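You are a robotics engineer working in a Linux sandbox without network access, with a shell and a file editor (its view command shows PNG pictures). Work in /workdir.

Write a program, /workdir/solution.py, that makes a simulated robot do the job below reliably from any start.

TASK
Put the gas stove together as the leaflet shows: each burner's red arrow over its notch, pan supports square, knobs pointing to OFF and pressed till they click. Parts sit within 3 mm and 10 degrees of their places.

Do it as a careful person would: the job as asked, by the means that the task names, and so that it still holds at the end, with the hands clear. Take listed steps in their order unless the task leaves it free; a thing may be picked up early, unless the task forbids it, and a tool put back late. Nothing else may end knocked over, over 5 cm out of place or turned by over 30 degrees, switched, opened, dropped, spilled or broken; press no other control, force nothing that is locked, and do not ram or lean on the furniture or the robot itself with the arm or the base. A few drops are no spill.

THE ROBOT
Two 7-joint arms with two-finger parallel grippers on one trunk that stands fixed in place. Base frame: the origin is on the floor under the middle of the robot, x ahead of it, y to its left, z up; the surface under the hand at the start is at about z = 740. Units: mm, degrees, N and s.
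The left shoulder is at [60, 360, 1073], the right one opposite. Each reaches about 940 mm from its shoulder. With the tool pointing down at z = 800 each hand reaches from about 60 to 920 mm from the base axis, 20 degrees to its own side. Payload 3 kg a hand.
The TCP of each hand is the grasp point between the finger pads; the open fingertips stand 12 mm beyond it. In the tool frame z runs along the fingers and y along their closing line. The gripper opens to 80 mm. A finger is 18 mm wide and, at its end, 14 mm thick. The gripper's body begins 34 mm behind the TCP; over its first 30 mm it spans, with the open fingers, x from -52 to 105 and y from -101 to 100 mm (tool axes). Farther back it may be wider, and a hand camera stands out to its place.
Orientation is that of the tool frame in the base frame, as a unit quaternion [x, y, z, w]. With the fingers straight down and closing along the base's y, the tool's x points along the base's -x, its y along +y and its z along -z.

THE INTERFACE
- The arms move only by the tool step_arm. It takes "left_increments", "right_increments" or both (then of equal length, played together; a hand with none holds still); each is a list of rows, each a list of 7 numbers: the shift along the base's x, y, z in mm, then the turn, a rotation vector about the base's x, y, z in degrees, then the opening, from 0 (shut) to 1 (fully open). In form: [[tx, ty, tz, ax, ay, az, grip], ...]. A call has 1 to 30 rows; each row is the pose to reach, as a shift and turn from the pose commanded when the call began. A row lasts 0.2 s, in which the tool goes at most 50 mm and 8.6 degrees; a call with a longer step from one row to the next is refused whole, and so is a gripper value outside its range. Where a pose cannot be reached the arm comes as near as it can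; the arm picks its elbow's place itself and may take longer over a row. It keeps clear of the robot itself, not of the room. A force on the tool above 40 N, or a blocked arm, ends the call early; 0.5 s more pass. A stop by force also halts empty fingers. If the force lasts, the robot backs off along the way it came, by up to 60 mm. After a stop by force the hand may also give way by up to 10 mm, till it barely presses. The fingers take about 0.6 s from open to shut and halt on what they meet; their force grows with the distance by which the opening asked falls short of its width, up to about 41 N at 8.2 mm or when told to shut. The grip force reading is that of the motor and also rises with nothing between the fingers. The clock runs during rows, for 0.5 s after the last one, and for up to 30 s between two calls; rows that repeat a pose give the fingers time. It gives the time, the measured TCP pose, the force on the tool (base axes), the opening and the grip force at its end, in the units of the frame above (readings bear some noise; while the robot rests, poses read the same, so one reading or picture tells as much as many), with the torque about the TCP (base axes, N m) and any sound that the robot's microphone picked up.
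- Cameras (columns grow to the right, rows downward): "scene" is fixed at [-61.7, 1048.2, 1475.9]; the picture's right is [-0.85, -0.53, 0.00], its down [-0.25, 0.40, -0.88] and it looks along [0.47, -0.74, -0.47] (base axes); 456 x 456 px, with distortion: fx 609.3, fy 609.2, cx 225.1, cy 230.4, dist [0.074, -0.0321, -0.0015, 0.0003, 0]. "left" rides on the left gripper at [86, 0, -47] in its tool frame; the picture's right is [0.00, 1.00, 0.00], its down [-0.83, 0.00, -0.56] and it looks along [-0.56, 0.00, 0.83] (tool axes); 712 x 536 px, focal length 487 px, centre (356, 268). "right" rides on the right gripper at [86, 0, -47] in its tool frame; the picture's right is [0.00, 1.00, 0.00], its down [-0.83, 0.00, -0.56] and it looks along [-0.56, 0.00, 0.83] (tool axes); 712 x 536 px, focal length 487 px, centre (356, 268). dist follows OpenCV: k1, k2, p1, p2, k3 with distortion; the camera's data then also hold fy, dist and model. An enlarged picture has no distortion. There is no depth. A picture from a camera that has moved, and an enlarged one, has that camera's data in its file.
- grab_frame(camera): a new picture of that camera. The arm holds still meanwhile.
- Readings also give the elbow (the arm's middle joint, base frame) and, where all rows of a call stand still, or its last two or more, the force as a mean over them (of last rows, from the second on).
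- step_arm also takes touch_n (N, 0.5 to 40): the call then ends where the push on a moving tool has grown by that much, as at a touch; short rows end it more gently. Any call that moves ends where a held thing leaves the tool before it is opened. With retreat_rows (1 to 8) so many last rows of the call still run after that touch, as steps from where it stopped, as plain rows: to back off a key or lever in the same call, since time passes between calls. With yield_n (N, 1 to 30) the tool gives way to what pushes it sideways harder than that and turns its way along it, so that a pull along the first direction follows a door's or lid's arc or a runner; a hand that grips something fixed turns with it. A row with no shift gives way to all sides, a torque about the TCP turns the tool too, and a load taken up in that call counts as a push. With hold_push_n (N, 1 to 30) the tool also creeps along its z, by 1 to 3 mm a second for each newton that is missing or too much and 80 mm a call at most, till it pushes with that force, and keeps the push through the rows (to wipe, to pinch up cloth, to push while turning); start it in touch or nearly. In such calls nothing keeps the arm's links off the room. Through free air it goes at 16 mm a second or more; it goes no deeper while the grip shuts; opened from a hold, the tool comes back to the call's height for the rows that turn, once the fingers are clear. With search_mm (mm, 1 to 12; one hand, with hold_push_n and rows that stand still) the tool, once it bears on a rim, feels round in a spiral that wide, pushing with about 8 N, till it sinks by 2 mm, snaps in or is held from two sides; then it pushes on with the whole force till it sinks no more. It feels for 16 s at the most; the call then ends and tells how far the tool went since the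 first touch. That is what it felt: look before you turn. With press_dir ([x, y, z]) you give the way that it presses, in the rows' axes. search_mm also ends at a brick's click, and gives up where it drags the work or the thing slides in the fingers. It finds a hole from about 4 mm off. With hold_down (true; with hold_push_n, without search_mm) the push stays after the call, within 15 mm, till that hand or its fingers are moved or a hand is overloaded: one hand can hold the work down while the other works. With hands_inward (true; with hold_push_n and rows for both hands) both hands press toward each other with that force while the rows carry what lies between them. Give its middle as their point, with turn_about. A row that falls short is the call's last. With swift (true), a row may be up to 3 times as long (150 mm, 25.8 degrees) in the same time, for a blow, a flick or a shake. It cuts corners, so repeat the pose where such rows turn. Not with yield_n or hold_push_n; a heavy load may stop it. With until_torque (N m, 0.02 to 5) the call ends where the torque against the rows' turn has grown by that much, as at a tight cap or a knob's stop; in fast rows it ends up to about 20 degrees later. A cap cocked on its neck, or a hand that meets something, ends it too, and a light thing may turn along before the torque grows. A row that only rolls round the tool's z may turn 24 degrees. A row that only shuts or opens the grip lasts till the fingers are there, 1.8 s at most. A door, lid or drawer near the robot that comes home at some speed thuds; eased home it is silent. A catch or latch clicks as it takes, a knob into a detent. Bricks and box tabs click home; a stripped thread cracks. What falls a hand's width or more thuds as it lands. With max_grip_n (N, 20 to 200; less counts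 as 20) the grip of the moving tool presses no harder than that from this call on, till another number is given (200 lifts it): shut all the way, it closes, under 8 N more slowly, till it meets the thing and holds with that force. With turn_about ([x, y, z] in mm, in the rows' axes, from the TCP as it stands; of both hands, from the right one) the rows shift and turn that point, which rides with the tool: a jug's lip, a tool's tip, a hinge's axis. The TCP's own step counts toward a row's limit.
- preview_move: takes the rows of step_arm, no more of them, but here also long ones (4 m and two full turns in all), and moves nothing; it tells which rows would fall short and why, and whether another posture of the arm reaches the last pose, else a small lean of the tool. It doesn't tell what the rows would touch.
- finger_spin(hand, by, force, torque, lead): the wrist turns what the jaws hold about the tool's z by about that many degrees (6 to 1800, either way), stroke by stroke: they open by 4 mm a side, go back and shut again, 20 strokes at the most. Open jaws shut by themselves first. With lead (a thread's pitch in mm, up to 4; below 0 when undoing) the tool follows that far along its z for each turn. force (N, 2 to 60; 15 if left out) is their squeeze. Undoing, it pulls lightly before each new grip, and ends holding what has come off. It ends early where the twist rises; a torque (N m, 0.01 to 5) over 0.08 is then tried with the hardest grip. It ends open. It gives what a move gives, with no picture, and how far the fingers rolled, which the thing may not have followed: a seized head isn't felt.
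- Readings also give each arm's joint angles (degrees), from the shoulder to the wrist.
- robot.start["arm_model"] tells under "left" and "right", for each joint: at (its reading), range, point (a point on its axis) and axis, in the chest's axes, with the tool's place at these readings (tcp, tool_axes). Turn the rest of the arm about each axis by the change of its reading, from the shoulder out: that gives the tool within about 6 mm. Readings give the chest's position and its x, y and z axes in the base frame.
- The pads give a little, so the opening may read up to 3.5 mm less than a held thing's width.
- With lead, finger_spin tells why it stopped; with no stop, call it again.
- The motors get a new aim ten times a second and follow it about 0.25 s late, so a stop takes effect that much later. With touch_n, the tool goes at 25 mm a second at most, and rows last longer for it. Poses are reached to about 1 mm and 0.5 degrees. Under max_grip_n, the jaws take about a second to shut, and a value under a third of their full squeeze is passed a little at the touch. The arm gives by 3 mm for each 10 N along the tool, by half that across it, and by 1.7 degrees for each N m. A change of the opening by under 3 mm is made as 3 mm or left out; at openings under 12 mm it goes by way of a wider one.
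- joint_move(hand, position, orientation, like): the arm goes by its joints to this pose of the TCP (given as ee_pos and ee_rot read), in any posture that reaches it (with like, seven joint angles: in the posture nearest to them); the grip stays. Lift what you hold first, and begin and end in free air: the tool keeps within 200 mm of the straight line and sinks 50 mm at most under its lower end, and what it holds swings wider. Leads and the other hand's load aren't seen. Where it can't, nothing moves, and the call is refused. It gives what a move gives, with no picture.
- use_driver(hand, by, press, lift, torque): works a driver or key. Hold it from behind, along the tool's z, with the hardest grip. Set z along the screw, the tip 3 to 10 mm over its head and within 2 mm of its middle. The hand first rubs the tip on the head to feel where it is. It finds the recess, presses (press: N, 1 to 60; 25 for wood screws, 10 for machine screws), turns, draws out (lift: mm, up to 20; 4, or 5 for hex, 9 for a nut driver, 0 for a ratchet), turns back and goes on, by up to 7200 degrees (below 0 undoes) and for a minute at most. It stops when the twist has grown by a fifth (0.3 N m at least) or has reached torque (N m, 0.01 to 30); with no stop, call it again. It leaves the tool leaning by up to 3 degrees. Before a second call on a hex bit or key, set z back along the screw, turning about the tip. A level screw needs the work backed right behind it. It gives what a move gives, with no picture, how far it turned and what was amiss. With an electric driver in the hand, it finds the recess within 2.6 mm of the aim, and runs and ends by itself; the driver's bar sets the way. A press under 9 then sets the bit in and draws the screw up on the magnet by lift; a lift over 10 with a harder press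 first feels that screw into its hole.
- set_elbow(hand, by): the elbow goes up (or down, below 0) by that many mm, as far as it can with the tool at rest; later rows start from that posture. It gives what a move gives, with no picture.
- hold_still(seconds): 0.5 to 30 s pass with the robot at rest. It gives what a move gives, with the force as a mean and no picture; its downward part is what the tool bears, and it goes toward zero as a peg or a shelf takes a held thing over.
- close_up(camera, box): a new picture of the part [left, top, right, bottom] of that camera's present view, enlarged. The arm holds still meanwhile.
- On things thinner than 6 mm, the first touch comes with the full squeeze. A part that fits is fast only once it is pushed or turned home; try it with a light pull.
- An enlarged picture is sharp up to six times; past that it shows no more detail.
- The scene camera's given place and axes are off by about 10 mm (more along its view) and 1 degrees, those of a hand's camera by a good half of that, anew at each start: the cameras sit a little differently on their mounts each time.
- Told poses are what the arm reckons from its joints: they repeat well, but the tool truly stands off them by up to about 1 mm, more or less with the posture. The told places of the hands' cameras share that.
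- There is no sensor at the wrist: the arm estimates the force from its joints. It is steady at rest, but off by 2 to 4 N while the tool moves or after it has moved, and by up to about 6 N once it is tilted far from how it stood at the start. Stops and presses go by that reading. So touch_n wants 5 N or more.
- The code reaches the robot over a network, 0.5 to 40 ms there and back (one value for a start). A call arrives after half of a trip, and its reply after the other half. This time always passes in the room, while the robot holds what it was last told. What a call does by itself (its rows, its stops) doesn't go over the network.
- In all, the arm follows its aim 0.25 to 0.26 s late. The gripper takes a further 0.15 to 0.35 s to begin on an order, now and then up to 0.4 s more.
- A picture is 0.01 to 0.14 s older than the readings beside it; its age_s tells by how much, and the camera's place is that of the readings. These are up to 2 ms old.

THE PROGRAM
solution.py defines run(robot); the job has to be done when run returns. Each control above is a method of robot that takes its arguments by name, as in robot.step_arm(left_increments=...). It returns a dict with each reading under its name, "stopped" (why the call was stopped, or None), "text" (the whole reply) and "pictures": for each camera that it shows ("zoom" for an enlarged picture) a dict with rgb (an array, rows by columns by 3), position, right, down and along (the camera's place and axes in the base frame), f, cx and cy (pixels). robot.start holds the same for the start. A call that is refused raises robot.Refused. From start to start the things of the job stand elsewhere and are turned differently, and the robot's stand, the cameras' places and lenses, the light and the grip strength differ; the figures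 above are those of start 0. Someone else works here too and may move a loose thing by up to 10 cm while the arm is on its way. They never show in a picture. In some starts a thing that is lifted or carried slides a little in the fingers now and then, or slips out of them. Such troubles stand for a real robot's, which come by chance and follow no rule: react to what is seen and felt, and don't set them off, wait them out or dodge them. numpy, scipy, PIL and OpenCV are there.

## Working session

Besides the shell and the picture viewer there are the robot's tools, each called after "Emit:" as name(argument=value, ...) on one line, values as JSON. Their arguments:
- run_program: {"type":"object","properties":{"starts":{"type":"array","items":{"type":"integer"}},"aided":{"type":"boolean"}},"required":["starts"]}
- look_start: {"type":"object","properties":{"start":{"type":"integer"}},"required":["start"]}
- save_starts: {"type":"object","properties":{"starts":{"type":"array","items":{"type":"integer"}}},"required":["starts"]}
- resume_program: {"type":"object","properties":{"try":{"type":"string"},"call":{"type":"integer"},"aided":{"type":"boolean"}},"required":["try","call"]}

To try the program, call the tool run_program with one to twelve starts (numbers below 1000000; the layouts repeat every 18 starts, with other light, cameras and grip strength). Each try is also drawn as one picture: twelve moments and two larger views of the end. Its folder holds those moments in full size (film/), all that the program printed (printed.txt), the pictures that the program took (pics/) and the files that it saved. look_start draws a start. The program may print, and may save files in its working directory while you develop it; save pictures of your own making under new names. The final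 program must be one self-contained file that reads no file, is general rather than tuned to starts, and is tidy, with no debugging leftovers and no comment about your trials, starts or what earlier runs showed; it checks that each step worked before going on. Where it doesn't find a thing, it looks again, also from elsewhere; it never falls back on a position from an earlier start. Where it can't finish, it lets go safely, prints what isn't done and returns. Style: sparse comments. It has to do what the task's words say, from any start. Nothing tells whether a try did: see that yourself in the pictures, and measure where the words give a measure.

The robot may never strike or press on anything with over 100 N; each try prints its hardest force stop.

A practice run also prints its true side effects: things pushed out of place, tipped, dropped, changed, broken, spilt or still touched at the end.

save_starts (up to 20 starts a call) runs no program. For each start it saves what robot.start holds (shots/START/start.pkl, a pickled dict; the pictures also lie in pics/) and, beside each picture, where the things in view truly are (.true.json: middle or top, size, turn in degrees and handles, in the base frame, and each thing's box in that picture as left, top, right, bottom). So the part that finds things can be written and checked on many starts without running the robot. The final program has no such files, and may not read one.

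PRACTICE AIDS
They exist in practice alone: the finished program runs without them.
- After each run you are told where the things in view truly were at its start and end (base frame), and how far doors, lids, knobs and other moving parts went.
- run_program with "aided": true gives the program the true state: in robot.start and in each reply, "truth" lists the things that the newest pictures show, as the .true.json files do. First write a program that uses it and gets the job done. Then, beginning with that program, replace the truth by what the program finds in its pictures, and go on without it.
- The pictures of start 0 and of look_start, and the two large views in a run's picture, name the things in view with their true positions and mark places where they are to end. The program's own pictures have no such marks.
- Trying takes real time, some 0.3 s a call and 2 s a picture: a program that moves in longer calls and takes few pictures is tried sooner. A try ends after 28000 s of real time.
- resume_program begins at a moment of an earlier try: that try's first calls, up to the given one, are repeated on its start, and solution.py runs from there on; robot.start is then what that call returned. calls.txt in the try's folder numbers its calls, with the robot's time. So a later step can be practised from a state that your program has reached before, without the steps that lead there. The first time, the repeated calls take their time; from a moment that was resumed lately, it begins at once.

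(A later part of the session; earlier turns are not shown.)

Emit:
run_program(starts=[4,5,6,7,8,9,10,11,12,13,14,15], aided=true)

```text
start 4: the program ran to its end; ended at 539 s after 389 calls; force stops 0; side effects: none; picture: runs/012_start4/film.png
truly, at the start (base frame, mm): burner drip ring middle [586.0, 213.0, 746.0], turned 167.0 degrees; large brass burner middle [470.0, -25.0, 754.0], turned -125.0 degrees; pan support middle [795.0, 161.0, 765.0], turned 13.0 degrees; burner drip ring middle [501.0, -648.0, 746.0], turned -14.0 degrees; small brass burner middle [497.0, -411.0, 754.0], turned -9.0 degrees; pan support middle [727.0, -666.0, 765.0], turned 90.0 degrees; gas knob middle [468.0, -148.0, 752.0], turned 42.0 degrees; gas knob middle [499.0, -330.0, 752.0], turned -133.0 degrees; gas stove middle [702.0, -200.0, 784.0], turned -90.0 degrees
truly, at the end (base frame, mm): burner drip ring middle [723.0, -73.0, 814.0], turned 167.0 degrees; large brass burner middle [723.0, -71.0, 830.0], turned -90.0 degrees; pan support middle [724.0, -72.0, 836.0], turned 0.0 degrees; burner drip ring middle [723.0, -328.0, 814.0], turned -15.0 degrees; small brass burner middle [723.0, -328.0, 830.0], turned -90.0 degrees; pan support middle [723.0, -328.0, 836.0], turned 90.0 degrees; gas knob middle [595.0, -167.0, 822.0], turned -90.0 degrees; gas knob middle [595.0, -233.0, 822.0], turned -92.0 degrees
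.7 -330.5 762.7 y157 p24 r0> end<595.0 -233.1 833.9 y-160 p24 r0>) False
 452 327  fit_part knob -1
 458 329   direct -> plan(0.0 right knob[595.1 -232.7 811.6 y0.1 l0.3] pick<595.0 -232.6 834.6 y110 p0 r-0> end<595.2 -233.1 833.9 y110 p0 r0>)
 465 333    fit knob (V333) [595.4 -233.0 808.6 y-4.8 l5.9] 0.62 c0.84 err [-0.2  1.1 -2.4] y-5 tl0
 468 336    fit knob (V336) [595.1 -233.2 808.9 y-4.7 l7.3] 0.60 c0.73 err [-0.7  1.1 -2.2] y-5 tl0
 468 336   approach -> True
 472 338    feel short -0.2 lat [-0.2  0.1] F [0.9, -0.6, 1.3]  q [20, 23, -5, 129, -11, 27, -80]
 473 339    shut 31.0 36.0
 475 340    STOP stopped in row 6 (right hand): the held thing left the tool; the commanded pose is now the measured one [593.1, -230.9, 876.7] 44.4 0.0 6
knob: it slipped from the right hand
 475 340   let_go plan(0.0 right knob[595.1 -233.2 808.9 y-4.7 l7.3] pick<595.0 -232.6 834.6 y110 p0 r-0> end<595.2 -233.1 833.9 y110 p0 r0>) True
 482 345    fit knob (V345) [596.1 -232.6 808.2 y2.2 l0.0] 0.77 c1.21 err [ 1.1  0.4 -2.7] y-1 tl0
 482 345    fit knob (V345) [730.8 -65.4 807.8 y11.6 l0.0] 0.45 c0.55 err [135.8 101.6  -2.1] y12 tl0
 482 345    fit knob (V345) [734.3 -327.9 807.9 y-23.6 l0.0] 0.43 c0.77 err [139.3 -94.9  -3. ] y-27 tl0
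 482 345  fit_part knob -1
 482 346   direct -> plan(0.0 right knob[596.1 -232.6 808.2 y2.2 l0.0] pick<596.1 -232.6 831.2 y102 p0 r0> end<595.2 -233.1 833.9 y100 p0 r0>)
 490 350    fit knob (V350) [595.0 -233.1 810.5 y5.3 l0.7] 0.63 c0.86 err [-0.1  0.1 -0.5] y2 tl0
 492 353    fit knob (V353) [595.0 -233.4 811.4 y6.0 l0.9] 0.72 c0.77 err [-0.  -0.6  0.4] y3 tl0
 492 353   approach -> True
 497 356    feel short -0.3 lat [0.3 0.2] F [1.0, 0.2, 1.7]  q [15, 23, -2, 127, 3, 30, -96]
 499 357    shut 30.7 36.4
 501 358   lower right [595.2 -233.1 810.9 y0.2 l0.0] ..
 504 362    fit knob (V362) [595.2 -233.2 836.9 y0.1 l1.6] 0.75 c0.18 err [ 0.3 -1.5  0.9] y2 tl1
 508 364    feel short 1.6 lat [-0.1 -0.4] F [-1.6, -4.2, 3.2]  q [17, 23, -4, 127, 0, 30, -86]
 508 364   lower -> True
 511 366   inspect right knob[595.2 -233.5 812.6 y-0.0 l0.2] -1
 519 372    fit knob (V369 V372) [595.4 -233.1 811.3 y-2.2 l0.3] 0.78 c1.21 err [ 0.3 -0.   0.4] y-0 tl0
 519 372   inspect -> True
 519 372   press right knob[595.4 -233.1 811.3 y-2.2 l0.3]
 521 373    shut 0.0 28.3
 526 376    feel short 4.1 lat [-0.4 -0.1] F [2.0, 1.4, 1.3] touch q [29, 22, -15, 127, 10, 32, -8]
 533 386    ['heard: snap'] [0.7, 0.8, 0.5] [-6.1, -0.8, 25.3]
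 539 389  END real 507s

start 5: the program ran to its end; ended at 519 s after 380 calls; force stops 0; side effects: none; picture: runs/012_start5/film.png
truly, at the start (base frame, mm): burner drip ring middle [498.0, 258.0, 746.0], turned -71.0 degrees; large brass burner middle [427.0, 50.0, 754.0], turned -52.0 degrees; pan support middle [735.0, 217.0, 765.0], turned -113.0 degrees; burner drip ring middle [495.0, -585.0, 746.0], turned -93.0 degrees; small brass burner middle [443.0, -368.0, 754.0], turned -173.0 degrees; pan support middle [726.0, -578.0, 765.0], turned 148.0 degrees; gas knob middle [427.0, -162.0, 752.0], turned 121.0 degrees; gas knob middle [454.0, -278.0, 752.0], turned 55.0 degrees; gas stove middle [652.0, -150.0, 784.0], turned -90.0 degrees
truly, at the end (base frame, mm): burner drip ring middle [673.0, -22.0, 814.0], turned -59.0 degrees; large brass burner middle [673.0, -22.0, 830.0], turned -90.0 degrees; pan support middle [674.0, -21.0, 836.0], turned -90.0 degrees; burner drip ring middle [673.0, -279.0, 814.0], turned -93.0 degrees; small brass burner middle [673.0, -278.0, 830.0], turned -90.0 degrees; pan support middle [674.0, -279.0, 836.0], turned 180.0 degrees; gas knob middle [545.0, -117.0, 822.0], turned -90.0 degrees; gas knob middle [545.0, -183.0, 822.0], turned -87.0 degrees
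 811.5 y-6.5 l0.6] pick<545.2 -117.2 834.5 y-116 p0 r-0> end<544.9 -117.3 834.5 y-110 p0 r0>)
 411 296    fit knob (V296) [545.7 -116.1 813.0 y-6.4 l1.3] 0.67 c1.39 err [0.7 0.6 2. ] y1 tl0
 414 299    fit knob (V299) [545.2 -117.6 811.9 y-7.4 l1.4] 0.68 c1.41 err [ 0.4 -0.3  1. ] y-0 tl0
 414 299   approach -> True
 418 301    feel short -0.1 lat [0.4 0.1] F [1.4, 0.8, 0.5]  q [47, 40, -4, 96, 5, 44, -76]
 419 302    shut 30.8 26.2
 421 303   lower left [544.9 -117.3 811.5 y-0.1 l0.0] ..
 423 306    fit knob (V306) [545.9 -117.4 836.6 y-0.3 l0.1] 0.72 c1.15 err [-0.1 -0.4  0.6] y-0 tl2
 427 308    feel short 0.8 lat [0.3 0.1] F [0.6, -1.8, 2.4]  q [50, 40, -6, 96, 6, 44, -68]
 427 308   lower -> True
 430 310   inspect left knob[545.2 -117.3 812.3 y0.2 l0.1] 1
 437 316    fit knob (V313 V316) [544.4 -117.3 812.0 y0.4 l0.2] 0.74 c1.38 err [-0.6 -0.3  1. ] y0 tl0
 437 316   inspect -> True
 437 316   press left knob[544.4 -117.3 812.0 y0.4 l0.2]
 439 317    shut 0.0 20.1
 444 320    feel short 3.6 lat [ 0.8 -0.2] F [1.1, 0.4, 4.7]  q [60, 40, -18, 96, 16, 46, -10]
 450 328    ['heard: snap'] [-5.2, 7.7, 23.7] [1.9, -0.3, -0.4]
 453 330  fit_part knob -1
 453 331   direct -> plan(7.7 left knob[454.0 -278.1 739.4 y145.1 l0.0] pick<454.0 -278.1 766.4 y5 p-8 r0> end<544.8 -183.3 838.5 y-140 p-8 r0>)
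 458 335    fit knob (V335) [454.4 -278.2 739.4 y144.8 l0.0] 0.66 c1.36 err [ 0.4 -0.2 -0.6] y-0 tl0
 461 338    fit knob (V338) [454.0 -278.1 740.0 y143.7 l0.1] 0.76 c1.35 err [-0.  -0.1  0. ] y-1 tl0
 461 338   approach -> True
 466 341    feel short 0.4 lat [0.2 0.3] F [1.6, -3.0, -1.0]  q [77, 62, -25, 74, 20, 46, 55]
 467 342    shut 29.7 26.0
 469 343   lower left [544.8 -183.3 811.5 y-0.1 l0.0] ..
 480 349    fit knob (V349) [544.8 -183.7 836.3 y-1.1 l2.0] 0.71 c1.00 err [ 0.2 -0.5  1.3] y-3 tl1
 486 355    fit knob (V355) [545.3 -183.5 832.1 y-0.1 l0.2] 0.73 c0.99 err [ 0.3 -0.5  0.1] y-3 tl2
 489 357    feel short 0.9 lat [0.4 0.2] F [-0.7, -4.3, 1.4]  q [44, 48, 5, 82, 4, 50, -95]
 489 357   lower -> True
 492 359   inspect left knob[545.1 -183.3 812.4 y-0.1 l0.3] -1
 499 365    fit knob (V362 V365) [544.3 -183.2 811.8 y2.8 l0.9] 0.69 c1.42 err [-0.5 -0.2  0.9] y-0 tl0
 499 365   inspect -> True
 499 365   press left knob[544.3 -183.2 811.8 y2.8 l0.9]
 501 366    shut 0.0 17.3
 506 369    feel short 3.5 lat [ 0.6 -0.5] F [0.4, -1.3, 5.6]  q [58, 48, -14, 81, 13, 53, -3]
 512 377    ['heard: snap'] [-5.8, 6.3, 22.6] [0.6, 0.1, -0.5]
 519 380  END real 500s

start 6: the program ran to its end; ended at 211 s after 150 calls; force stops 0; side effects: none; picture: runs/012_start6/film.png
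truly, at the start (base frame, mm): burner drip ring middle [511.0, 311.0, 746.0], turned -78.0 degrees; large brass burner middle [485.0, 108.0, 754.0], turned -57.0 degrees; pan support middle [746.0, 304.0, 765.0], turned -120.0 degrees; burner drip ring middle [532.0, -543.0, 746.0], turned -36.0 degrees; small brass burner middle [477.0, -305.0, 754.0], turned 111.0 degrees; pan support middle [753.0, -551.0, 765.0], turned -3.0 degrees; gas knob middle [476.0, -8.0, 752.0], turned 142.0 degrees; gas knob middle [476.0, -116.0, 752.0], turned 105.0 degrees; gas stove middle [702.0, -100.0, 784.0], turned -90.0 degrees
truly, at the end (base frame, mm): burner drip ring middle [723.0, 28.0, 814.0], turned -48.0 degrees; large brass burner middle [471.0, -26.0, 754.0], turned -77.0 degrees; pan support middle [746.0, 304.0, 765.0], turned -120.0 degrees; burner drip ring middle [722.0, -229.0, 814.0], turned -37.0 degrees; small brass burner middle [477.0, -305.0, 754.0], turned 111.0 degrees; pan support middle [753.0, -551.0, 765.0], turned -3.0 degrees; gas knob middle [519.0, -67.0, 752.0], turned 148.0 degrees; gas knob middle [476.0, -116.0, 752.0], turned 105.0 degrees
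616.5 756.3 y15 p-0 r-0> end<744.0 -305.4 823.1 y15 p0 r35>)
 142 101    fit drip ring (V101) [533.0 -542.8 739.9 y0.0 l0.1] 0.74  err [ 1.   0.2 -0.1] y0 tl0
 146 104    fit drip ring (V104) [532.5 -542.8 740.1 y0.0 l0.1] 0.80  err [0.5 0.2 0.1] y0 tl0
 146 104   approach -> True
 151 107    feel short 0.1 lat [0.6 0.1] F [-0.4, 0.4, 0.3]  q [-18, 35, -8, 124, 12, 22, -51]
 152 108    shut 6.2 30.2
 155 109   lower right [723.2 -227.9 808.0 y0.0 l0.0] ..
 162 114    fit drip ring (V114) [728.8 -226.0 839.6 y-4.2 l0.6] 0.73  err [ 0.8  1.  -0.4] y0 tl1
 164 117    fit drip ring (V117) [723.8 -227.6 835.6 y-0.2 l0.4] 0.71  err [ 0.8  1.4 -0.4] y0 tl0
 169 120    feel short -0.2 lat [-0.3  0. ] F [-1.0, 0.7, 0.5]  q [-12, 51, 12, 79, 25, 68, -36]
 169 120   lower -> True
 174 123   inspect right drip ring[722.8 -227.8 808.4 y0.1 l0.5] -1
 179 129    fit drip ring (V126 V129) [722.5 -228.5 808.7 y0.1 l0.1] 0.72  err [0.5 0.6 0.7] y0 tl0
 179 129   inspect -> True
 179 129  fit_part large burner 1
 183 131   direct -> plan(5.3 left large burner[484.2 107.8 739.8 y-146.9 l0.0] pick<476.5 82.5 765.3 y-17 p-0 r0> end<702.4 10.6 841.0 y-50 p0 r-0>)
 188 135    fit large burner (V135) [484.5 108.0 739.7 y-146.9 l0.0] 0.88 c0.41 err [-0.5 -0.  -0.3] y0 tl0
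 188 135    fit knob (V135) [487.6 108.2 739.3 y-159.5 l0.0] 0.36 c0.16 err [ 11.6 116.2  -0.6] y-32 tl0
 192 138    fit large burner (V138) [484.2 107.9 740.3 y-147.0 l0.0] 0.89 c0.45 err [-0.8 -0.1  0.3] y0 tl0
 192 138   approach -> True
 196 141    feel short -0.3 lat [-0.2  0.3] F [1.2, -1.7, 0.9]  q [24, 28, 8, 135, -12, 18, 25]
 197 142    shut 31.3 30.0
 199 143   lower left [722.7 27.6 815.5 y-179.9 l0.0] ..
 201 144    STOP stopped in row 4 (left hand): the held thing left the tool; the commanded pose is now the measured one [476.8, 83.2, 871.3] 0.0 11.5 4
large burner: it slipped from the left hand
 201 144   let_go plan(5.3 left large burner[484.2 107.9 740.3 y-147.0 l0.0] pick<476.5 82.5 765.3 y-17 p-0 r0> end<702.4 10.6 841.0 y-50 p0 r-0>) True
 206 149    fit large burner (V149) [470.6 -26.2 739.8 y-166.8 l0.0] 0.82 c0.31 err [-0.4 -0.2 -0.2] y0 tl0
 206 149  fit_part large burner 1
 206 149   stopover large burner[470.6 -26.2 739.8 y-166.8 l0.0] 1
no way was found to bring a large burner to its place
not done: the left large burner
not done: the right small burner
not done: the left pan support
not done: the right pan support
not done: the left knob
not done: the right knob
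 211 150  END real 194s

start 7: the program ran to its end; ended at 558 s after 418 calls; force stops 0; side effects: none; picture: runs/012_start7/film.png
truly, at the start (base frame, mm): burner drip ring middle [492.0, 236.0, 746.0], turned 93.0 degrees; large brass burner middle [472.0, 39.0, 754.0], turned -141.0 degrees; pan support middle [725.0, 233.0, 765.0], turned -33.0 degrees; burner drip ring middle [522.0, -645.0, 746.0], turned -90.0 degrees; small brass burner middle [486.0, -440.0, 754.0], turned -36.0 degrees; pan support middle [855.0, -658.0, 765.0], turned -69.0 degrees; gas knob middle [469.0, -184.0, 752.0], turned 177.0 degrees; gas knob middle [497.0, -115.0, 752.0], turned 179.0 degrees; gas stove middle [702.0, -200.0, 784.0], turned -90.0 degrees
truly, at the end (base frame, mm): burner drip ring middle [722.0, -72.0, 814.0], turned 64.0 degrees; large brass burner middle [722.0, -72.0, 830.0], turned -90.0 degrees; pan support middle [723.0, -72.0, 836.0], turned 0.0 degrees; burner drip ring middle [722.0, -327.0, 814.0], turned -87.0 degrees; small brass burner middle [723.0, -328.0, 830.0], turned -90.0 degrees; pan support middle [723.0, -329.0, 836.0], turned 0.0 degrees; gas knob middle [595.0, -167.0, 822.0], turned -96.0 degrees; gas knob middle [595.0, -233.0, 822.0], turned -92.0 degrees
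332) [469.2 -185.1 737.9 y-93.3 l0.0] 0.65 c1.35 err [ 0.2 -1.1 -2.1] y-0 tl0
 454 335    fit knob (V335) [468.4 -184.7 739.2 y-91.4 l0.0] 0.69 c1.36 err [-0.6 -0.7 -0.7] y2 tl0
 454 335   approach -> True
 458 337    feel short 0.3 lat [-0.6 -0.2] F [1.0, 1.1, -1.3]  q [24, 24, 0, 141, 16, 21, 30]
 459 338    shut 31.1 29.9
 461 339   lower right [594.6 -167.4 811.0 y-0.3 l0.0] ..
 469 344    fit knob (V344) [593.7 -167.5 836.4 y1.0 l2.1] 0.80 c0.91 err [-0.8 -0.6  0.4] y3 tl0
 471 347    fit knob (V347) [594.6 -167.9 830.7 y0.6 l0.5] 0.79 c0.91 err [-0.3 -1.  -0.3] y4 tl2
 475 349    feel short 1.0 lat [-0.   0.1] F [0.5, 2.2, 1.6]  q [19, 26, 2, 120, -13, 38, -36]
 475 349   lower -> True
 478 351   inspect right knob[594.5 -167.3 812.0 y0.1 l0.1] 1
 484 357    fit knob (V354 V357) [594.4 -167.2 811.9 y-5.4 l0.6] 0.76 c1.25 err [-0.6 -0.4  1. ] y1 tl0
 484 357   inspect -> True
 484 357   press right knob[594.4 -167.2 811.9 y-5.4 l0.6]
 486 358    shut 0.0 23.0
 490 361    feel short 3.3 lat [-0.2  0.5] F [0.6, 2.0, 0.6] touch q [24, 23, -4, 123, 3, 34, 3]
 497 371    ['heard: snap'] [-0.3, -0.2, 0.0] [-9.3, -0.6, 24.7]
 500 373  fit_part knob -1
 500 374   direct -> plan(5.6 right knob[497.2 -115.2 739.6 y-90.8 l0.0] pick<497.2 -115.1 762.6 y9 p0 r-0> end<594.3 -233.4 834.0 y100 p0 r0>)
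 504 378    fit knob (V378) [496.9 -115.4 738.4 y-90.6 l0.0] 0.68 c1.28 err [-0.1 -0.4 -1.6] y0 tl0
 507 381    fit knob (V381) [496.4 -115.7 739.3 y-89.7 l0.0] 0.73 c1.31 err [-0.6 -0.7 -0.7] y1 tl0
 507 381   approach -> True
 511 383    feel short 0.1 lat [ 0.1 -0.1] F [1.0, 1.2, -0.3]  q [30, 28, -1, 135, 2, 17, 18]
 512 384    shut 30.7 30.0
 514 385   lower right [594.3 -233.4 811.0 y-0.3 l0.0] ..
 522 390    fit knob (V390) [594.9 -234.1 836.1 y1.6 l2.1] 0.79 c0.26 err [-0.  -0.5  0.1] y3 tl0
 524 393    fit knob (V393) [593.7 -233.8 831.9 y-0.0 l0.2] 0.78 c0.28 err [-0.3 -0.9  0.9] y3 tl2
 528 395    feel short 1.0 lat [0.3 0.5] F [1.2, 0.9, 2.1]  q [13, 23, 1, 127, -6, 30, -79]
 528 395   lower -> True
 531 397   inspect right knob[594.7 -232.9 812.0 y-0.5 l0.4] -1
 539 403    fit knob (V400 V403) [594.3 -233.5 811.9 y-2.5 l0.2] 0.77 c1.28 err [-0.7 -0.5  1. ] y-1 tl0
 539 403   inspect -> True
 539 403   press right knob[594.3 -233.5 811.9 y-2.5 l0.2]
 541 404    shut 0.0 23.2
 546 407    feel short 3.5 lat [0.4 0.7] F [0.7, 0.5, -0.3] touch q [21, 21, -8, 127, 5, 32, -6]
 551 415    ['heard: snap'] [-1.6, -1.0, 0.4] [-7.4, -1.1, 20.3]
 558 418  END real 511s

start 8: the program ran to its end; ended at 483 s after 355 calls; force stops 0; side effects: none; picture: runs/012_start8/film.png
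truly, at the start (base frame, mm): burner drip ring middle [522.0, 249.0, 746.0], turned -175.0 degrees; large brass burner middle [429.0, 11.0, 754.0], turned -79.0 degrees; pan support middle [860.0, 219.0, 765.0], turned -17.0 degrees; burner drip ring middle [443.0, -523.0, 746.0], turned -90.0 degrees; small brass burner middle [455.0, -274.0, 754.0], turned -173.0 degrees; pan support middle [664.0, -612.0, 765.0], turned 82.0 degrees; gas knob middle [373.0, -165.0, 752.0], turned 126.0 degrees; gas knob middle [441.0, -155.0, 752.0], turned 73.0 degrees; gas stove middle [652.0, -150.0, 784.0], turned -90.0 degrees
truly, at the end (base frame, mm): burner drip ring middle [672.0, -278.0, 814.0], turned -104.0 degrees; small brass burner middle [673.0, -278.0, 830.0], turned -90.0 degrees; pan support middle [673.0, -278.0, 836.0], turned 90.0 degrees; gas knob middle [545.0, -117.0, 822.0], turned -91.0 degrees; gas knob middle [545.0, -183.0, 822.0], turned -90.0 degrees
t knob (V270) [372.5 -164.9 739.2 y-144.0 l0.0] 0.68 c1.26 err [-0.5  0.1 -0.8] y-0 tl0
 374 273    fit knob (V273) [372.3 -164.9 739.3 y-144.5 l0.0] 0.73 c1.29 err [-0.7  0.1 -0.6] y-1 tl0
 374 273   approach -> True
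 378 275    feel short -0.1 lat [-1.   0.2] F [1.2, 1.8, -0.8]  q [43, 41, 16, 111, -21, 30, -71]
 380 276    shut 31.0 29.3
 381 277   lower left [544.8 -116.6 810.7 y0.0 l0.0] ..
 393 283    fit knob (V283) [543.5 -116.9 835.6 y0.5 l0.7] 0.82 c0.97 err [-0.4  0.2 -0.3] y1 tl1
 395 286    fit knob (V286) [545.1 -116.7 831.0 y0.2 l0.7] 0.81 c0.95 err [-0.1  0.3  0.1] y1 tl1
 398 288    feel short 0.5 lat [0.1 0. ] F [0.9, 1.3, 0.1]  q [51, 41, -8, 96, 7, 44, 40]
 398 288   lower -> True
 401 290   inspect left knob[544.8 -116.4 811.2 y-0.2 l0.4] 1
 407 296    fit knob (V293 V296) [544.7 -116.2 811.9 y-0.8 l0.1] 0.76 c1.40 err [-0.3  0.8  1. ] y0 tl0
 407 296   inspect -> True
 407 296   press left knob[544.7 -116.2 811.9 y-0.8 l0.1]
 409 297    shut 0.0 22.1
 414 300    feel short 3.3 lat [ 0.6 -0.6] F [0.3, 1.1, 5.2]  q [44, 39, 1, 96, -1, 45, 0]
 418 306    ['heard: snap'] [-4.8, 6.0, 17.2] [-0.2, 1.8, -0.3]
 421 308  fit_part knob -1
 421 309   direct -> plan(4.1 left knob[441.1 -154.5 739.1 y162.1 l0.0] pick<441.1 -154.5 762.1 y-18 p0 r-0> end<544.9 -182.6 833.7 y-180 p0 r0>)
 425 313    fit knob (V313) [441.7 -154.9 738.5 y162.7 l0.0] 0.68 c1.39 err [ 0.7  0.1 -1.5] y-0 tl0
 428 316    fit knob (V316) [441.1 -154.8 739.4 y162.8 l0.0] 0.77 c1.38 err [ 0.1  0.2 -0.6] y-0 tl0
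 428 316   approach -> True
 432 318    feel short 0.6 lat [-0.7 -0. ] F [1.3, 2.4, -0.4]  q [56, 43, -3, 104, 3, 33, 34]
 433 319    shut 31.0 28.3
 435 320   lower left [544.9 -182.6 810.7 y0.0 l0.0] ..
 447 326    fit knob (V326) [545.2 -182.5 836.4 y-0.1 l2.3] 0.77 c0.66 err [0.6 0.5 0.5] y-0 tl0
 449 329    fit knob (V329) [545.2 -182.6 831.8 y-0.4 l0.6] 0.79 c0.66 err [0.3 0.4 0.9] y-0 tl2
 453 331    feel short 2.2 lat [ 0.3 -0.3] F [0.6, 1.6, 1.1]  q [31, 50, 23, 82, -25, 50, -117]
 453 331   lower -> True
 455 333   inspect left knob[545.3 -183.0 813.0 y-0.0 l0.2] -1
 463 339    fit knob (V336 V339) [545.1 -182.8 810.0 y-1.3 l1.6] 0.67 c1.42 err [ 0.4  0.  -0.9] y-1 tl0
 463 339   inspect -> True
 463 339   press left knob[545.1 -182.8 810.0 y-1.3 l1.6]
 465 340    shut 0.0 22.6
 469 343    feel short 5.2 lat [ 0.3 -0.5] F [1.2, 1.0, 1.2] touch q [47, 47, 2, 81, -2, 52, 4]
 476 352    ['heard: snap'] [-4.5, 7.8, 18.1] [-1.1, 0.6, -0.7]
 483 355  END real 461s

start 9: the program ran to its end; ended at 485 s after 359 calls; force stops 0; side effects: none; picture: runs/012_start9/film.png
truly, at the start (base frame, mm): burner drip ring middle [566.0, 303.0, 746.0], turned -79.0 degrees; large brass burner middle [514.0, 91.0, 754.0], turned 52.0 degrees; pan support middle [784.0, 274.0, 765.0], turned 59.0 degrees; burner drip ring middle [673.0, -520.0, 746.0], turned -64.0 degrees; small brass burner middle [513.0, -300.0, 754.0], turned 171.0 degrees; pan support middle [912.0, -546.0, 765.0], turned 24.0 degrees; gas knob middle [557.0, -158.0, 752.0], turned 27.0 degrees; gas knob middle [522.0, -54.0, 752.0], turned 66.0 degrees; gas stove middle [752.0, -100.0, 784.0], turned -90.0 degrees
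truly, at the end (base frame, mm): burner drip ring middle [773.0, 27.0, 814.0], turned -79.0 degrees; large brass burner middle [774.0, 27.0, 830.0], turned -90.0 degrees; pan support middle [773.0, 27.0, 836.0], turned 90.0 degrees; burner drip ring middle [774.0, -228.0, 814.0], turned -64.0 degrees; small brass burner middle [773.0, -227.0, 830.0], turned -90.0 degrees; pan support middle [773.0, -228.0, 836.0], turned 90.0 degrees; gas knob middle [645.0, -133.0, 822.0], turned -87.0 degrees; gas knob middle [645.0, -67.0, 822.0], turned -89.0 degrees
l0.0] pick<522.1 -53.2 761.9 y25 p0 r-0> end<644.7 -67.2 834.3 y-130 p0 r0>)
 370 270    fit knob (V270) [522.7 -54.3 738.8 y155.1 l0.0] 0.72 c1.29 err [ 0.7 -0.3 -1.2] y-1 tl0
 373 273    fit knob (V273) [522.2 -54.5 740.1 y153.8 l0.0] 0.74 c1.26 err [ 0.2 -0.5  0.2] y-2 tl0
 373 273   approach -> True
 378 276    feel short 0.5 lat [ 0.2 -0.5] F [1.6, -0.2, -1.0]  q [26, 42, 16, 108, -20, 32, 78]
 379 277    shut 30.7 23.8
 381 278   lower left [644.7 -67.2 811.3 y-0.0 l0.0] ..
 393 284    fit knob (V284) [644.3 -67.6 834.7 y-0.8 l2.2] 0.72 c1.27 err [-0.3 -0.4  0.8] y-1 tl1
 396 288    fit knob (V288) [644.3 -67.6 831.0 y0.4 l0.0] 0.72 c1.29 err [0.3 0.4 1. ] y-2 tl1
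 402 292    feel short 1.0 lat [-0.  -0.4] F [0.5, 0.0, 0.5]  q [7, 56, 40, 82, -42, 57, -72]
 402 292   lower -> True
 405 294   inspect left knob[644.6 -67.6 812.3 y-0.1 l0.0] 1
 412 300    fit knob (V297 V300) [644.5 -67.3 812.0 y0.2 l1.4] 0.70 c1.38 err [-0.3 -0.3  1. ] y-1 tl0
 412 300   inspect -> True
 412 300   press left knob[644.5 -67.3 812.0 y0.2 l1.4]
 414 301    shut 0.0 17.7
 419 304    feel short 3.3 lat [ 0.5 -0.5] F [-1.0, -0.6, 4.6]  q [16, 50, 27, 81, -25, 54, 19]
 424 311    ['heard: snap'] [-7.0, 4.8, 18.7] [-0.9, -1.6, -0.4]
 427 313  fit_part knob -1
 427 314   direct -> plan(5.2 left knob[556.5 -157.7 739.0 y116.2 l0.0] pick<556.5 -157.7 762.0 y16 p-16 r-0> end<644.6 -133.2 834.3 y-100 p-16 r0>)
 431 318    fit knob (V318) [556.8 -158.2 739.9 y115.5 l0.0] 0.64 c1.38 err [-0.2 -0.2 -0.1] y-2 tl0
 434 321    fit knob (V321) [556.3 -158.4 740.1 y114.0 l0.1] 0.78 c1.15 err [-0.7 -0.4  0.2] y-3 tl0
 434 321   approach -> True
 438 323    feel short 0.6 lat [-0.2  0.4] F [0.6, -0.7, -0.5]  q [40, 53, 9, 88, -36, 37, 88]
 439 324    shut 31.0 23.8
 441 325   lower left [644.6 -133.2 811.3 y-0.0 l0.0] ..
 450 330    fit knob (V330) [644.3 -134.1 836.2 y-0.2 l1.6] 0.76 c0.00 err [-0.6  0.2  0.2] y-3 tl0
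 453 332    feel short 0.7 lat [-0.5 -0.4] F [0.6, -0.9, 2.7]  q [7, 64, 44, 75, -34, 50, -49]
 453 332   lower -> True
 456 334   inspect left knob[644.0 -133.6 812.0 y-0.2 l0.2] -1
 462 340    fit knob (V337 V340) [644.5 -133.4 811.6 y3.1 l1.1] 0.70 c1.37 err [-0.3 -0.5  0.7] y0 tl0
 462 340   inspect -> True
 462 340   press left knob[644.5 -133.4 811.6 y3.1 l1.1]
 464 341    shut 0.0 17.5
 468 344    feel short 3.7 lat [0.4 0.5] F [-1.2, -1.0, 0.3] touch q [21, 60, 32, 65, -31, 63, 8]
 477 356    ['heard: snap'] [-7.0, 3.9, 23.6] [-2.3, -2.3, -0.8]
 484 359  END real 481s

start 10: the program ran to its end; ended at 494 s after 365 calls; force stops 0; side effects: none; picture: runs/012_start10/film.png
truly, at the start (base frame, mm): burner drip ring middle [495.0, 322.0, 746.0], turned -134.0 degrees; large brass burner middle [392.0, 49.0, 754.0], turned 47.0 degrees; pan support middle [727.0, 225.0, 765.0], turned -14.0 degrees; burner drip ring middle [465.0, -542.0, 746.0], turned -103.0 degrees; small brass burner middle [429.0, -360.0, 754.0], turned -143.0 degrees; pan support middle [687.0, -531.0, 765.0], turned -79.0 degrees; gas knob middle [418.0, -46.0, 752.0], turned -87.0 degrees; gas knob middle [459.0, -268.0, 752.0], turned -126.0 degrees; gas stove middle [652.0, -150.0, 784.0], turned -90.0 degrees
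truly, at the end (base frame, mm): burner drip ring middle [673.0, -23.0, 814.0], turned 134.0 degrees; large brass burner middle [674.0, -22.0, 830.0], turned -90.0 degrees; pan support middle [673.0, -22.0, 836.0], turned 0.0 degrees; burner drip ring middle [673.0, -278.0, 814.0], turned -102.0 degrees; small brass burner middle [673.0, -279.0, 830.0], turned -90.0 degrees; pan support middle [673.0, -280.0, 836.0], turned -90.0 degrees; gas knob middle [545.0, -117.0, 822.0], turned -91.0 degrees; gas knob middle [545.0, -183.0, 822.0], turned -91.0 degrees
 knob (V272) [418.6 -46.0 738.3 y4.2 l0.0] 0.65 c1.27 err [ 0.6  0.  -1.6] y1 tl0
 384 275    fit knob (V275) [418.4 -46.1 739.2 y4.0 l0.1] 0.70 c1.23 err [ 0.5 -0.1 -0.7] y1 tl0
 384 275   approach -> True
 389 278    feel short 0.3 lat [ 0.1 -0.6] F [1.5, 0.1, 1.3]  q [45, 32, 3, 127, -4, 21, 65]
 390 279    shut 30.4 41.0
 392 280   lower left [544.8 -117.0 810.8 y0.1 l0.0] ..
 398 285    fit knob (V285) [543.3 -117.2 835.2 y1.0 l0.7] 0.76 c0.91 err [ 0.4 -0.1 -0.8] y1 tl0
 401 289    fit knob (V289) [544.7 -116.6 831.5 y0.3 l0.7] 0.76 c0.90 err [-0.4  0.3 -0.5] y2 tl1
 404 291    feel short 0.5 lat [-0.1 -0.2] F [1.1, -1.0, 3.2]  q [42, 40, 3, 96, -4, 43, 55]
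 404 291   lower -> True
 407 293   inspect left knob[544.7 -117.2 811.3 y0.3 l0.3] 1
 413 299    fit knob (V296 V299) [544.7 -117.3 811.5 y-1.6 l0.7] 0.69 c1.42 err [-0.1 -0.3  0.5] y0 tl0
 413 299   inspect -> True
 413 299   press left knob[544.7 -117.3 811.5 y-1.6 l0.7]
 415 300    shut 0.0 31.9
 420 303    feel short 4.1 lat [-0.1 -0.5] F [-0.1, -0.5, 2.1] touch q [33, 40, 13, 96, -12, 46, 6]
 428 314    ['heard: snap'] [-7.8, 8.4, 25.9] [0.2, 0.9, -0.5]
 431 316  fit_part knob -1
 431 317   direct -> plan(4.7 left knob[459.8 -267.9 740.0 y-34.6 l0.0] pick<459.8 -267.9 763.0 y165 p16 r-0> end<544.8 -183.0 833.8 y-160 p16 r-0>)
 438 321    fit knob (V321) [458.8 -268.0 739.3 y-35.7 l0.0] 0.74 c1.09 err [-0.2  0.  -0.7] y0 tl0
 441 324    fit knob (V324) [458.6 -267.7 739.5 y-36.6 l0.0] 0.70 c1.18 err [-0.4  0.3 -0.5] y-1 tl0
 441 324   approach -> True
 446 327    feel short -0.4 lat [-0.1 -0.1] F [0.3, -0.9, 1.5]  q [38, 60, 26, 82, -53, 40, -106]
 448 328    shut 30.2 40.8
 449 329   lower left [544.8 -183.0 810.8 y0.1 l0.0] ..
 455 334    fit knob (V334) [545.9 -183.1 836.6 y1.9 l2.6] 0.71 c1.41 err [-0.6 -0.3 -0.4] y1 tl1
 458 337    fit knob (V337) [544.8 -183.0 830.9 y0.5 l0.4] 0.69 c1.36 err [-0.3  0.1 -0. ] y2 tl2
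 461 339    feel short 0.7 lat [0.5 0.1] F [-0.5, 1.0, 1.8]  q [32, 50, 24, 84, -41, 50, -88]
 461 339   lower -> True
 464 341   inspect left knob[545.3 -183.0 811.5 y-0.0 l0.2] -1
 472 347    fit knob (V344 V347) [544.5 -182.7 811.9 y-0.7 l1.0] 0.66 c1.43 err [-0.3  0.2  0.9] y0 tl0
 472 347   inspect -> True
 472 347   press left knob[544.5 -182.7 811.9 y-0.7 l1.0]
 474 348    shut 0.0 31.5
 478 351    feel short 3.6 lat [ 0.7 -0.1] F [1.7, 0.6, 1.9] touch q [39, 48, 12, 81, -12, 52, 9]
 487 362    ['heard: snap'] [-3.4, 7.6, 23.0] [1.3, 0.9, -0.2]
 494 365  END real 481s

start 11: the program ran to its end; ended at 516 s after 385 calls; force stops 0; side effects: none; picture: runs/012_start11/film.png
truly, at the start (base frame, mm): burner drip ring middle [535.0, 251.0, 746.0], turned -63.0 degrees; large brass burner middle [385.0, 57.0, 754.0], turned -114.0 degrees; pan support middle [790.0, 291.0, 765.0], turned -117.0 degrees; burner drip ring middle [506.0, -635.0, 746.0], turned 70.0 degrees; small brass burner middle [456.0, -337.0, 754.0], turned -1.0 degrees; pan support middle [732.0, -550.0, 765.0], turned 26.0 degrees; gas knob middle [411.0, -97.0, 752.0], turned -141.0 degrees; gas knob middle [430.0, -191.0, 752.0], turned -147.0 degrees; gas stove middle [652.0, -150.0, 784.0], turned -90.0 degrees
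truly, at the end (base frame, mm): burner drip ring middle [673.0, -22.0, 814.0], turned -64.0 degrees; large brass burner middle [673.0, -23.0, 830.0], turned -90.0 degrees; pan support middle [672.0, -22.0, 836.0], turned -91.0 degrees; burner drip ring middle [674.0, -277.0, 814.0], turned 64.0 degrees; small brass burner middle [673.0, -278.0, 830.0], turned -90.0 degrees; pan support middle [674.0, -278.0, 836.0], turned 0.0 degrees; gas knob middle [545.0, -117.0, 822.0], turned -91.0 degrees; gas knob middle [545.0, -183.0, 822.0], turned -92.0 degrees
 knob (V297) [411.0 -97.7 739.2 y-50.5 l0.0] 0.78 c1.32 err [ 0.  -0.7 -0.8] y0 tl0
 409 297   approach -> True
 415 301    feel short -0.8 lat [ 0.4 -0.3] F [2.1, 0.8, -0.4]  q [36, 37, 15, 118, -20, 27, 35]
 417 302    shut 30.4 44.4
 418 303   lower left [545.1 -117.4 810.5 y-0.0 l0.0] ..
 425 308    fit knob (V308) [543.7 -117.8 836.1 y0.4 l2.1] 0.74 c0.09 err [ 0.1 -0.5 -0.8] y1 tl0
 427 311    fit knob (V311) [545.5 -116.9 830.7 y-0.1 l2.2] 0.75 c0.12 err [ 0.4 -0.3 -0.3] y1 tl2
 430 314    fit knob (V314) [545.0 -117.9 830.9 y-0.1 l0.3] 0.73 c0.10 err [ 1.   0.2 -1. ] y1 tl1
 433 316    feel short 0.3 lat [0.1 0.3] F [0.6, 0.0, 1.9]  q [38, 40, 7, 97, -8, 42, 69]
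 433 316   lower -> True
 436 318   inspect left knob[545.3 -117.1 810.8 y-0.1 l0.2] 1
 443 324    fit knob (V321 V324) [544.8 -116.9 811.7 y-1.3 l0.5] 0.72 c1.38 err [-0.1  0.1  0.7] y-0 tl0
 443 324   inspect -> True
 443 324   press left knob[544.8 -116.9 811.7 y-1.3 l0.5]
 444 325    shut 0.0 33.9
 449 328    feel short 3.7 lat [-0.1  0.2] F [1.3, -0.2, 6.0]  q [28, 40, 19, 96, -17, 46, 9]
 455 336    ['heard: snap'] [-5.8, 9.8, 24.6] [-0.5, 0.8, 1.2]
 458 338  fit_part knob -1
 458 339   direct -> plan(4.8 left knob[430.7 -191.1 739.8 y-57.7 l0.0] pick<430.7 -191.0 762.8 y-28 p-8 r-0> end<545.1 -183.4 833.5 y30 p-8 r0>)
 462 343    fit knob (V343) [430.7 -191.5 738.7 y-56.4 l0.0] 0.68 c1.29 err [ 0.7 -0.5 -1.2] y1 tl0
 465 346    fit knob (V346) [430.7 -191.3 739.4 y-55.1 l0.1] 0.78 c1.33 err [ 0.7 -0.4 -0.6] y2 tl0
 465 346   approach -> True
 470 349    feel short -0.3 lat [0.1 0.6] F [0.7, 0.5, 0.3]  q [46, 45, 10, 103, -25, 27, 50]
 472 350    shut 30.6 44.4
 473 351   lower left [545.1 -183.4 810.5 y-0.0 l0.0] ..
 480 356    fit knob (V356) [545.1 -184.2 835.9 y0.6 l1.7] 0.67 c0.17 err [-0.  -0.9 -0.1] y2 tl0
 482 359    fit knob (V359) [544.8 -183.9 831.5 y-0.4 l1.2] 0.69 c0.18 err [-0.2 -0.6 -0.4] y2 tl1
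 486 361    feel short 1.2 lat [ 0.  -0.4] F [1.3, -0.5, 2.3]  q [49, 49, 1, 80, -12, 52, 87]
 486 361   lower -> True
 489 363   inspect left knob[545.1 -183.9 811.7 y-0.3 l0.1] -1
 496 369    fit knob (V366 V369) [545.4 -183.1 810.8 y-2.7 l1.3] 0.69 c1.40 err [ 0.6 -0.2 -0.1] y-1 tl0
 496 369   inspect -> True
 496 369   press left knob[545.4 -183.1 810.8 y-2.7 l1.3]
 497 370    shut 0.0 32.9
 502 373    feel short 4.9 lat [ 0.6 -0.4] F [0.1, 1.5, -0.5] touch q [34, 49, 19, 80, -18, 54, 12]
 509 382    ['heard: snap'] [-6.1, 7.8, 17.9] [-0.3, 1.2, 2.8]
 516 385  END real 478s

start 12: the program ran to its end; ended at 440 s after 344 calls; force stops 0; side effects: none; picture: runs/012_start12/film.png
truly, at the start (base frame, mm): burner drip ring middle [489.0, 191.0, 746.0], turned 97.0 degrees; large brass burner middle [488.0, -20.0, 754.0], turned -61.0 degrees; pan support middle [711.0, 220.0, 765.0], turned 52.0 degrees; burner drip ring middle [567.0, -631.0, 746.0], turned -119.0 degrees; small brass burner middle [474.0, -414.0, 754.0], turned -130.0 degrees; pan support middle [788.0, -597.0, 765.0], turned -104.0 degrees; gas knob middle [501.0, -122.0, 752.0], turned -103.0 degrees; gas knob middle [515.0, -212.0, 752.0], turned -55.0 degrees; gas stove middle [702.0, -200.0, 784.0], turned -90.0 degrees
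truly, at the end (base frame, mm): burner drip ring middle [722.0, -73.0, 814.0], turned 142.0 degrees; large brass burner middle [724.0, -72.0, 830.0], turned -90.0 degrees; pan support middle [723.0, -73.0, 836.0], turned 90.0 degrees; burner drip ring middle [722.0, -328.0, 814.0], turned -118.0 degrees; small brass burner middle [724.0, -328.0, 830.0], turned -90.0 degrees; pan support middle [723.0, -328.0, 836.0], turned -90.0 degrees; gas knob middle [595.0, -167.0, 822.0], turned -90.0 degrees; gas knob middle [595.0, -233.0, 822.0], turned -88.0 degrees
33 257   inspect -> True
 333 257  fit_part knob 1
 337 259   direct -> plan(2.8 left knob[500.3 -121.2 739.2 y-11.6 l0.0] pick<500.3 -121.2 762.2 y-2 p-8 r-0> end<595.1 -166.7 835.3 y10 p-8 r0>)
 344 263    fit knob (V263) [501.7 -121.3 740.1 y-12.3 l0.0] 0.66 c1.24 err [0.7 0.7 0.2] y1 tl0
 347 266    fit knob (V266) [501.3 -121.3 741.2 y-11.8 l0.1] 0.74 c1.24 err [0.3 0.7 1.2] y1 tl0
 347 266   approach -> True
 351 268    feel short -0.6 lat [-0.3 -0.7] F [-1.5, 0.6, -0.1]  q [45, 43, 3, 105, -17, 27, 60]
 352 269    shut 30.5 31.1
 354 270   lower left [595.1 -166.7 812.3 y-0.0 l0.0] ..
 359 275    fit knob (V275) [595.0 -166.6 838.5 y-0.1 l0.7] 0.70 c0.51 err [0.  0.6 1.6] y1 tl0
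 363 277    feel short 0.5 lat [-0.4 -0.2] F [-2.2, -0.5, 1.7]  q [44, 51, 2, 77, -12, 48, 63]
 363 277   lower -> True
 365 279   inspect left knob[594.8 -166.8 812.7 y-0.1 l0.3] 1
 371 285    fit knob (V282 V285) [595.1 -166.5 812.9 y0.5 l0.7] 0.63 c1.34 err [0.2 0.5 2. ] y0 tl0
 371 285   inspect -> True
 371 285   press left knob[595.1 -166.5 812.9 y0.5 l0.7]
 373 286    shut 0.0 22.1
 378 289    feel short 2.1 lat [ 0.1 -0.2] F [-1.9, -0.8, 2.8]  q [34, 53, 15, 72, -14, 57, 6]
 385 300    ['heard: snap'] [-10.4, 9.1, 25.6] [-0.9, -1.3, 0.3]
 388 302  fit_part knob -1
 388 303   direct -> plan(4.0 left knob[514.8 -211.7 739.2 y36.0 l0.0] pick<514.8 -211.7 762.2 y-4 p-16 r-0> end<595.1 -232.7 835.3 y-40 p-16 r0>)
 393 307    fit knob (V307) [516.0 -211.9 740.3 y35.3 l0.0] 0.63 c1.32 err [1.  0.1 0.3] y0 tl0
 396 310    fit knob (V310) [515.2 -211.6 741.3 y33.1 l0.1] 0.74 c1.11 err [0.2 0.4 1.4] y-2 tl0
 396 310   approach -> True
 399 312    feel short 0.8 lat [0.2 0.4] F [-0.8, -0.9, -0.8]  q [53, 53, -1, 88, -21, 30, 63]
 401 313    shut 30.7 31.0
 403 314   lower left [595.1 -232.7 812.3 y-0.0 l0.0] ..
 408 319    fit knob (V319) [594.6 -231.7 836.2 y0.1 l1.1] 0.69 c0.59 err [-0.6  0.5  1.2] y-3 tl0
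 412 321    feel short 0.6 lat [ 0.  -0.2] F [-0.7, -1.4, 2.3]  q [39, 57, 12, 71, -18, 40, 17]
 412 321   lower -> True
 415 323   inspect left knob[595.0 -232.8 812.9 y-0.3 l0.3] -1
 419 329    fit knob (V326 V329) [594.8 -232.6 812.8 y0.6 l0.8] 0.64 c1.26 err [-0.   0.4  1.8] y-1 tl0
 419 329   inspect -> True
 419 329   press left knob[594.8 -232.6 812.8 y0.6 l0.8]
 421 330    shut 0.0 24.7
 427 333    feel short 2.3 lat [-0.6 -0.3] F [-1.3, 0.7, 2.8]  q [42, 68, 15, 44, -14, 69, 8]
 433 341    ['heard: snap'] [-7.3, 7.4, 17.8] [0.5, -1.3, -1.5]
 440 344  END real 443s

start 13: the program ran to its end; ended at 474 s after 346 calls; force stops 0; side effects: none; picture: runs/012_start13/film.png
truly, at the start (base frame, mm): burner drip ring middle [601.0, 237.0, 746.0], turned -64.0 degrees; large brass burner middle [473.0, 44.0, 754.0], turned 106.0 degrees; pan support middle [822.0, 224.0, 765.0], turned -9.0 degrees; burner drip ring middle [616.0, -557.0, 746.0], turned 38.0 degrees; small brass burner middle [472.0, -356.0, 754.0], turned 92.0 degrees; pan support middle [910.0, -546.0, 765.0], turned -145.0 degrees; gas knob middle [503.0, -97.0, 752.0], turned -56.0 degrees; gas knob middle [463.0, -164.0, 752.0], turned 22.0 degrees; gas stove middle [702.0, -150.0, 784.0], turned -90.0 degrees
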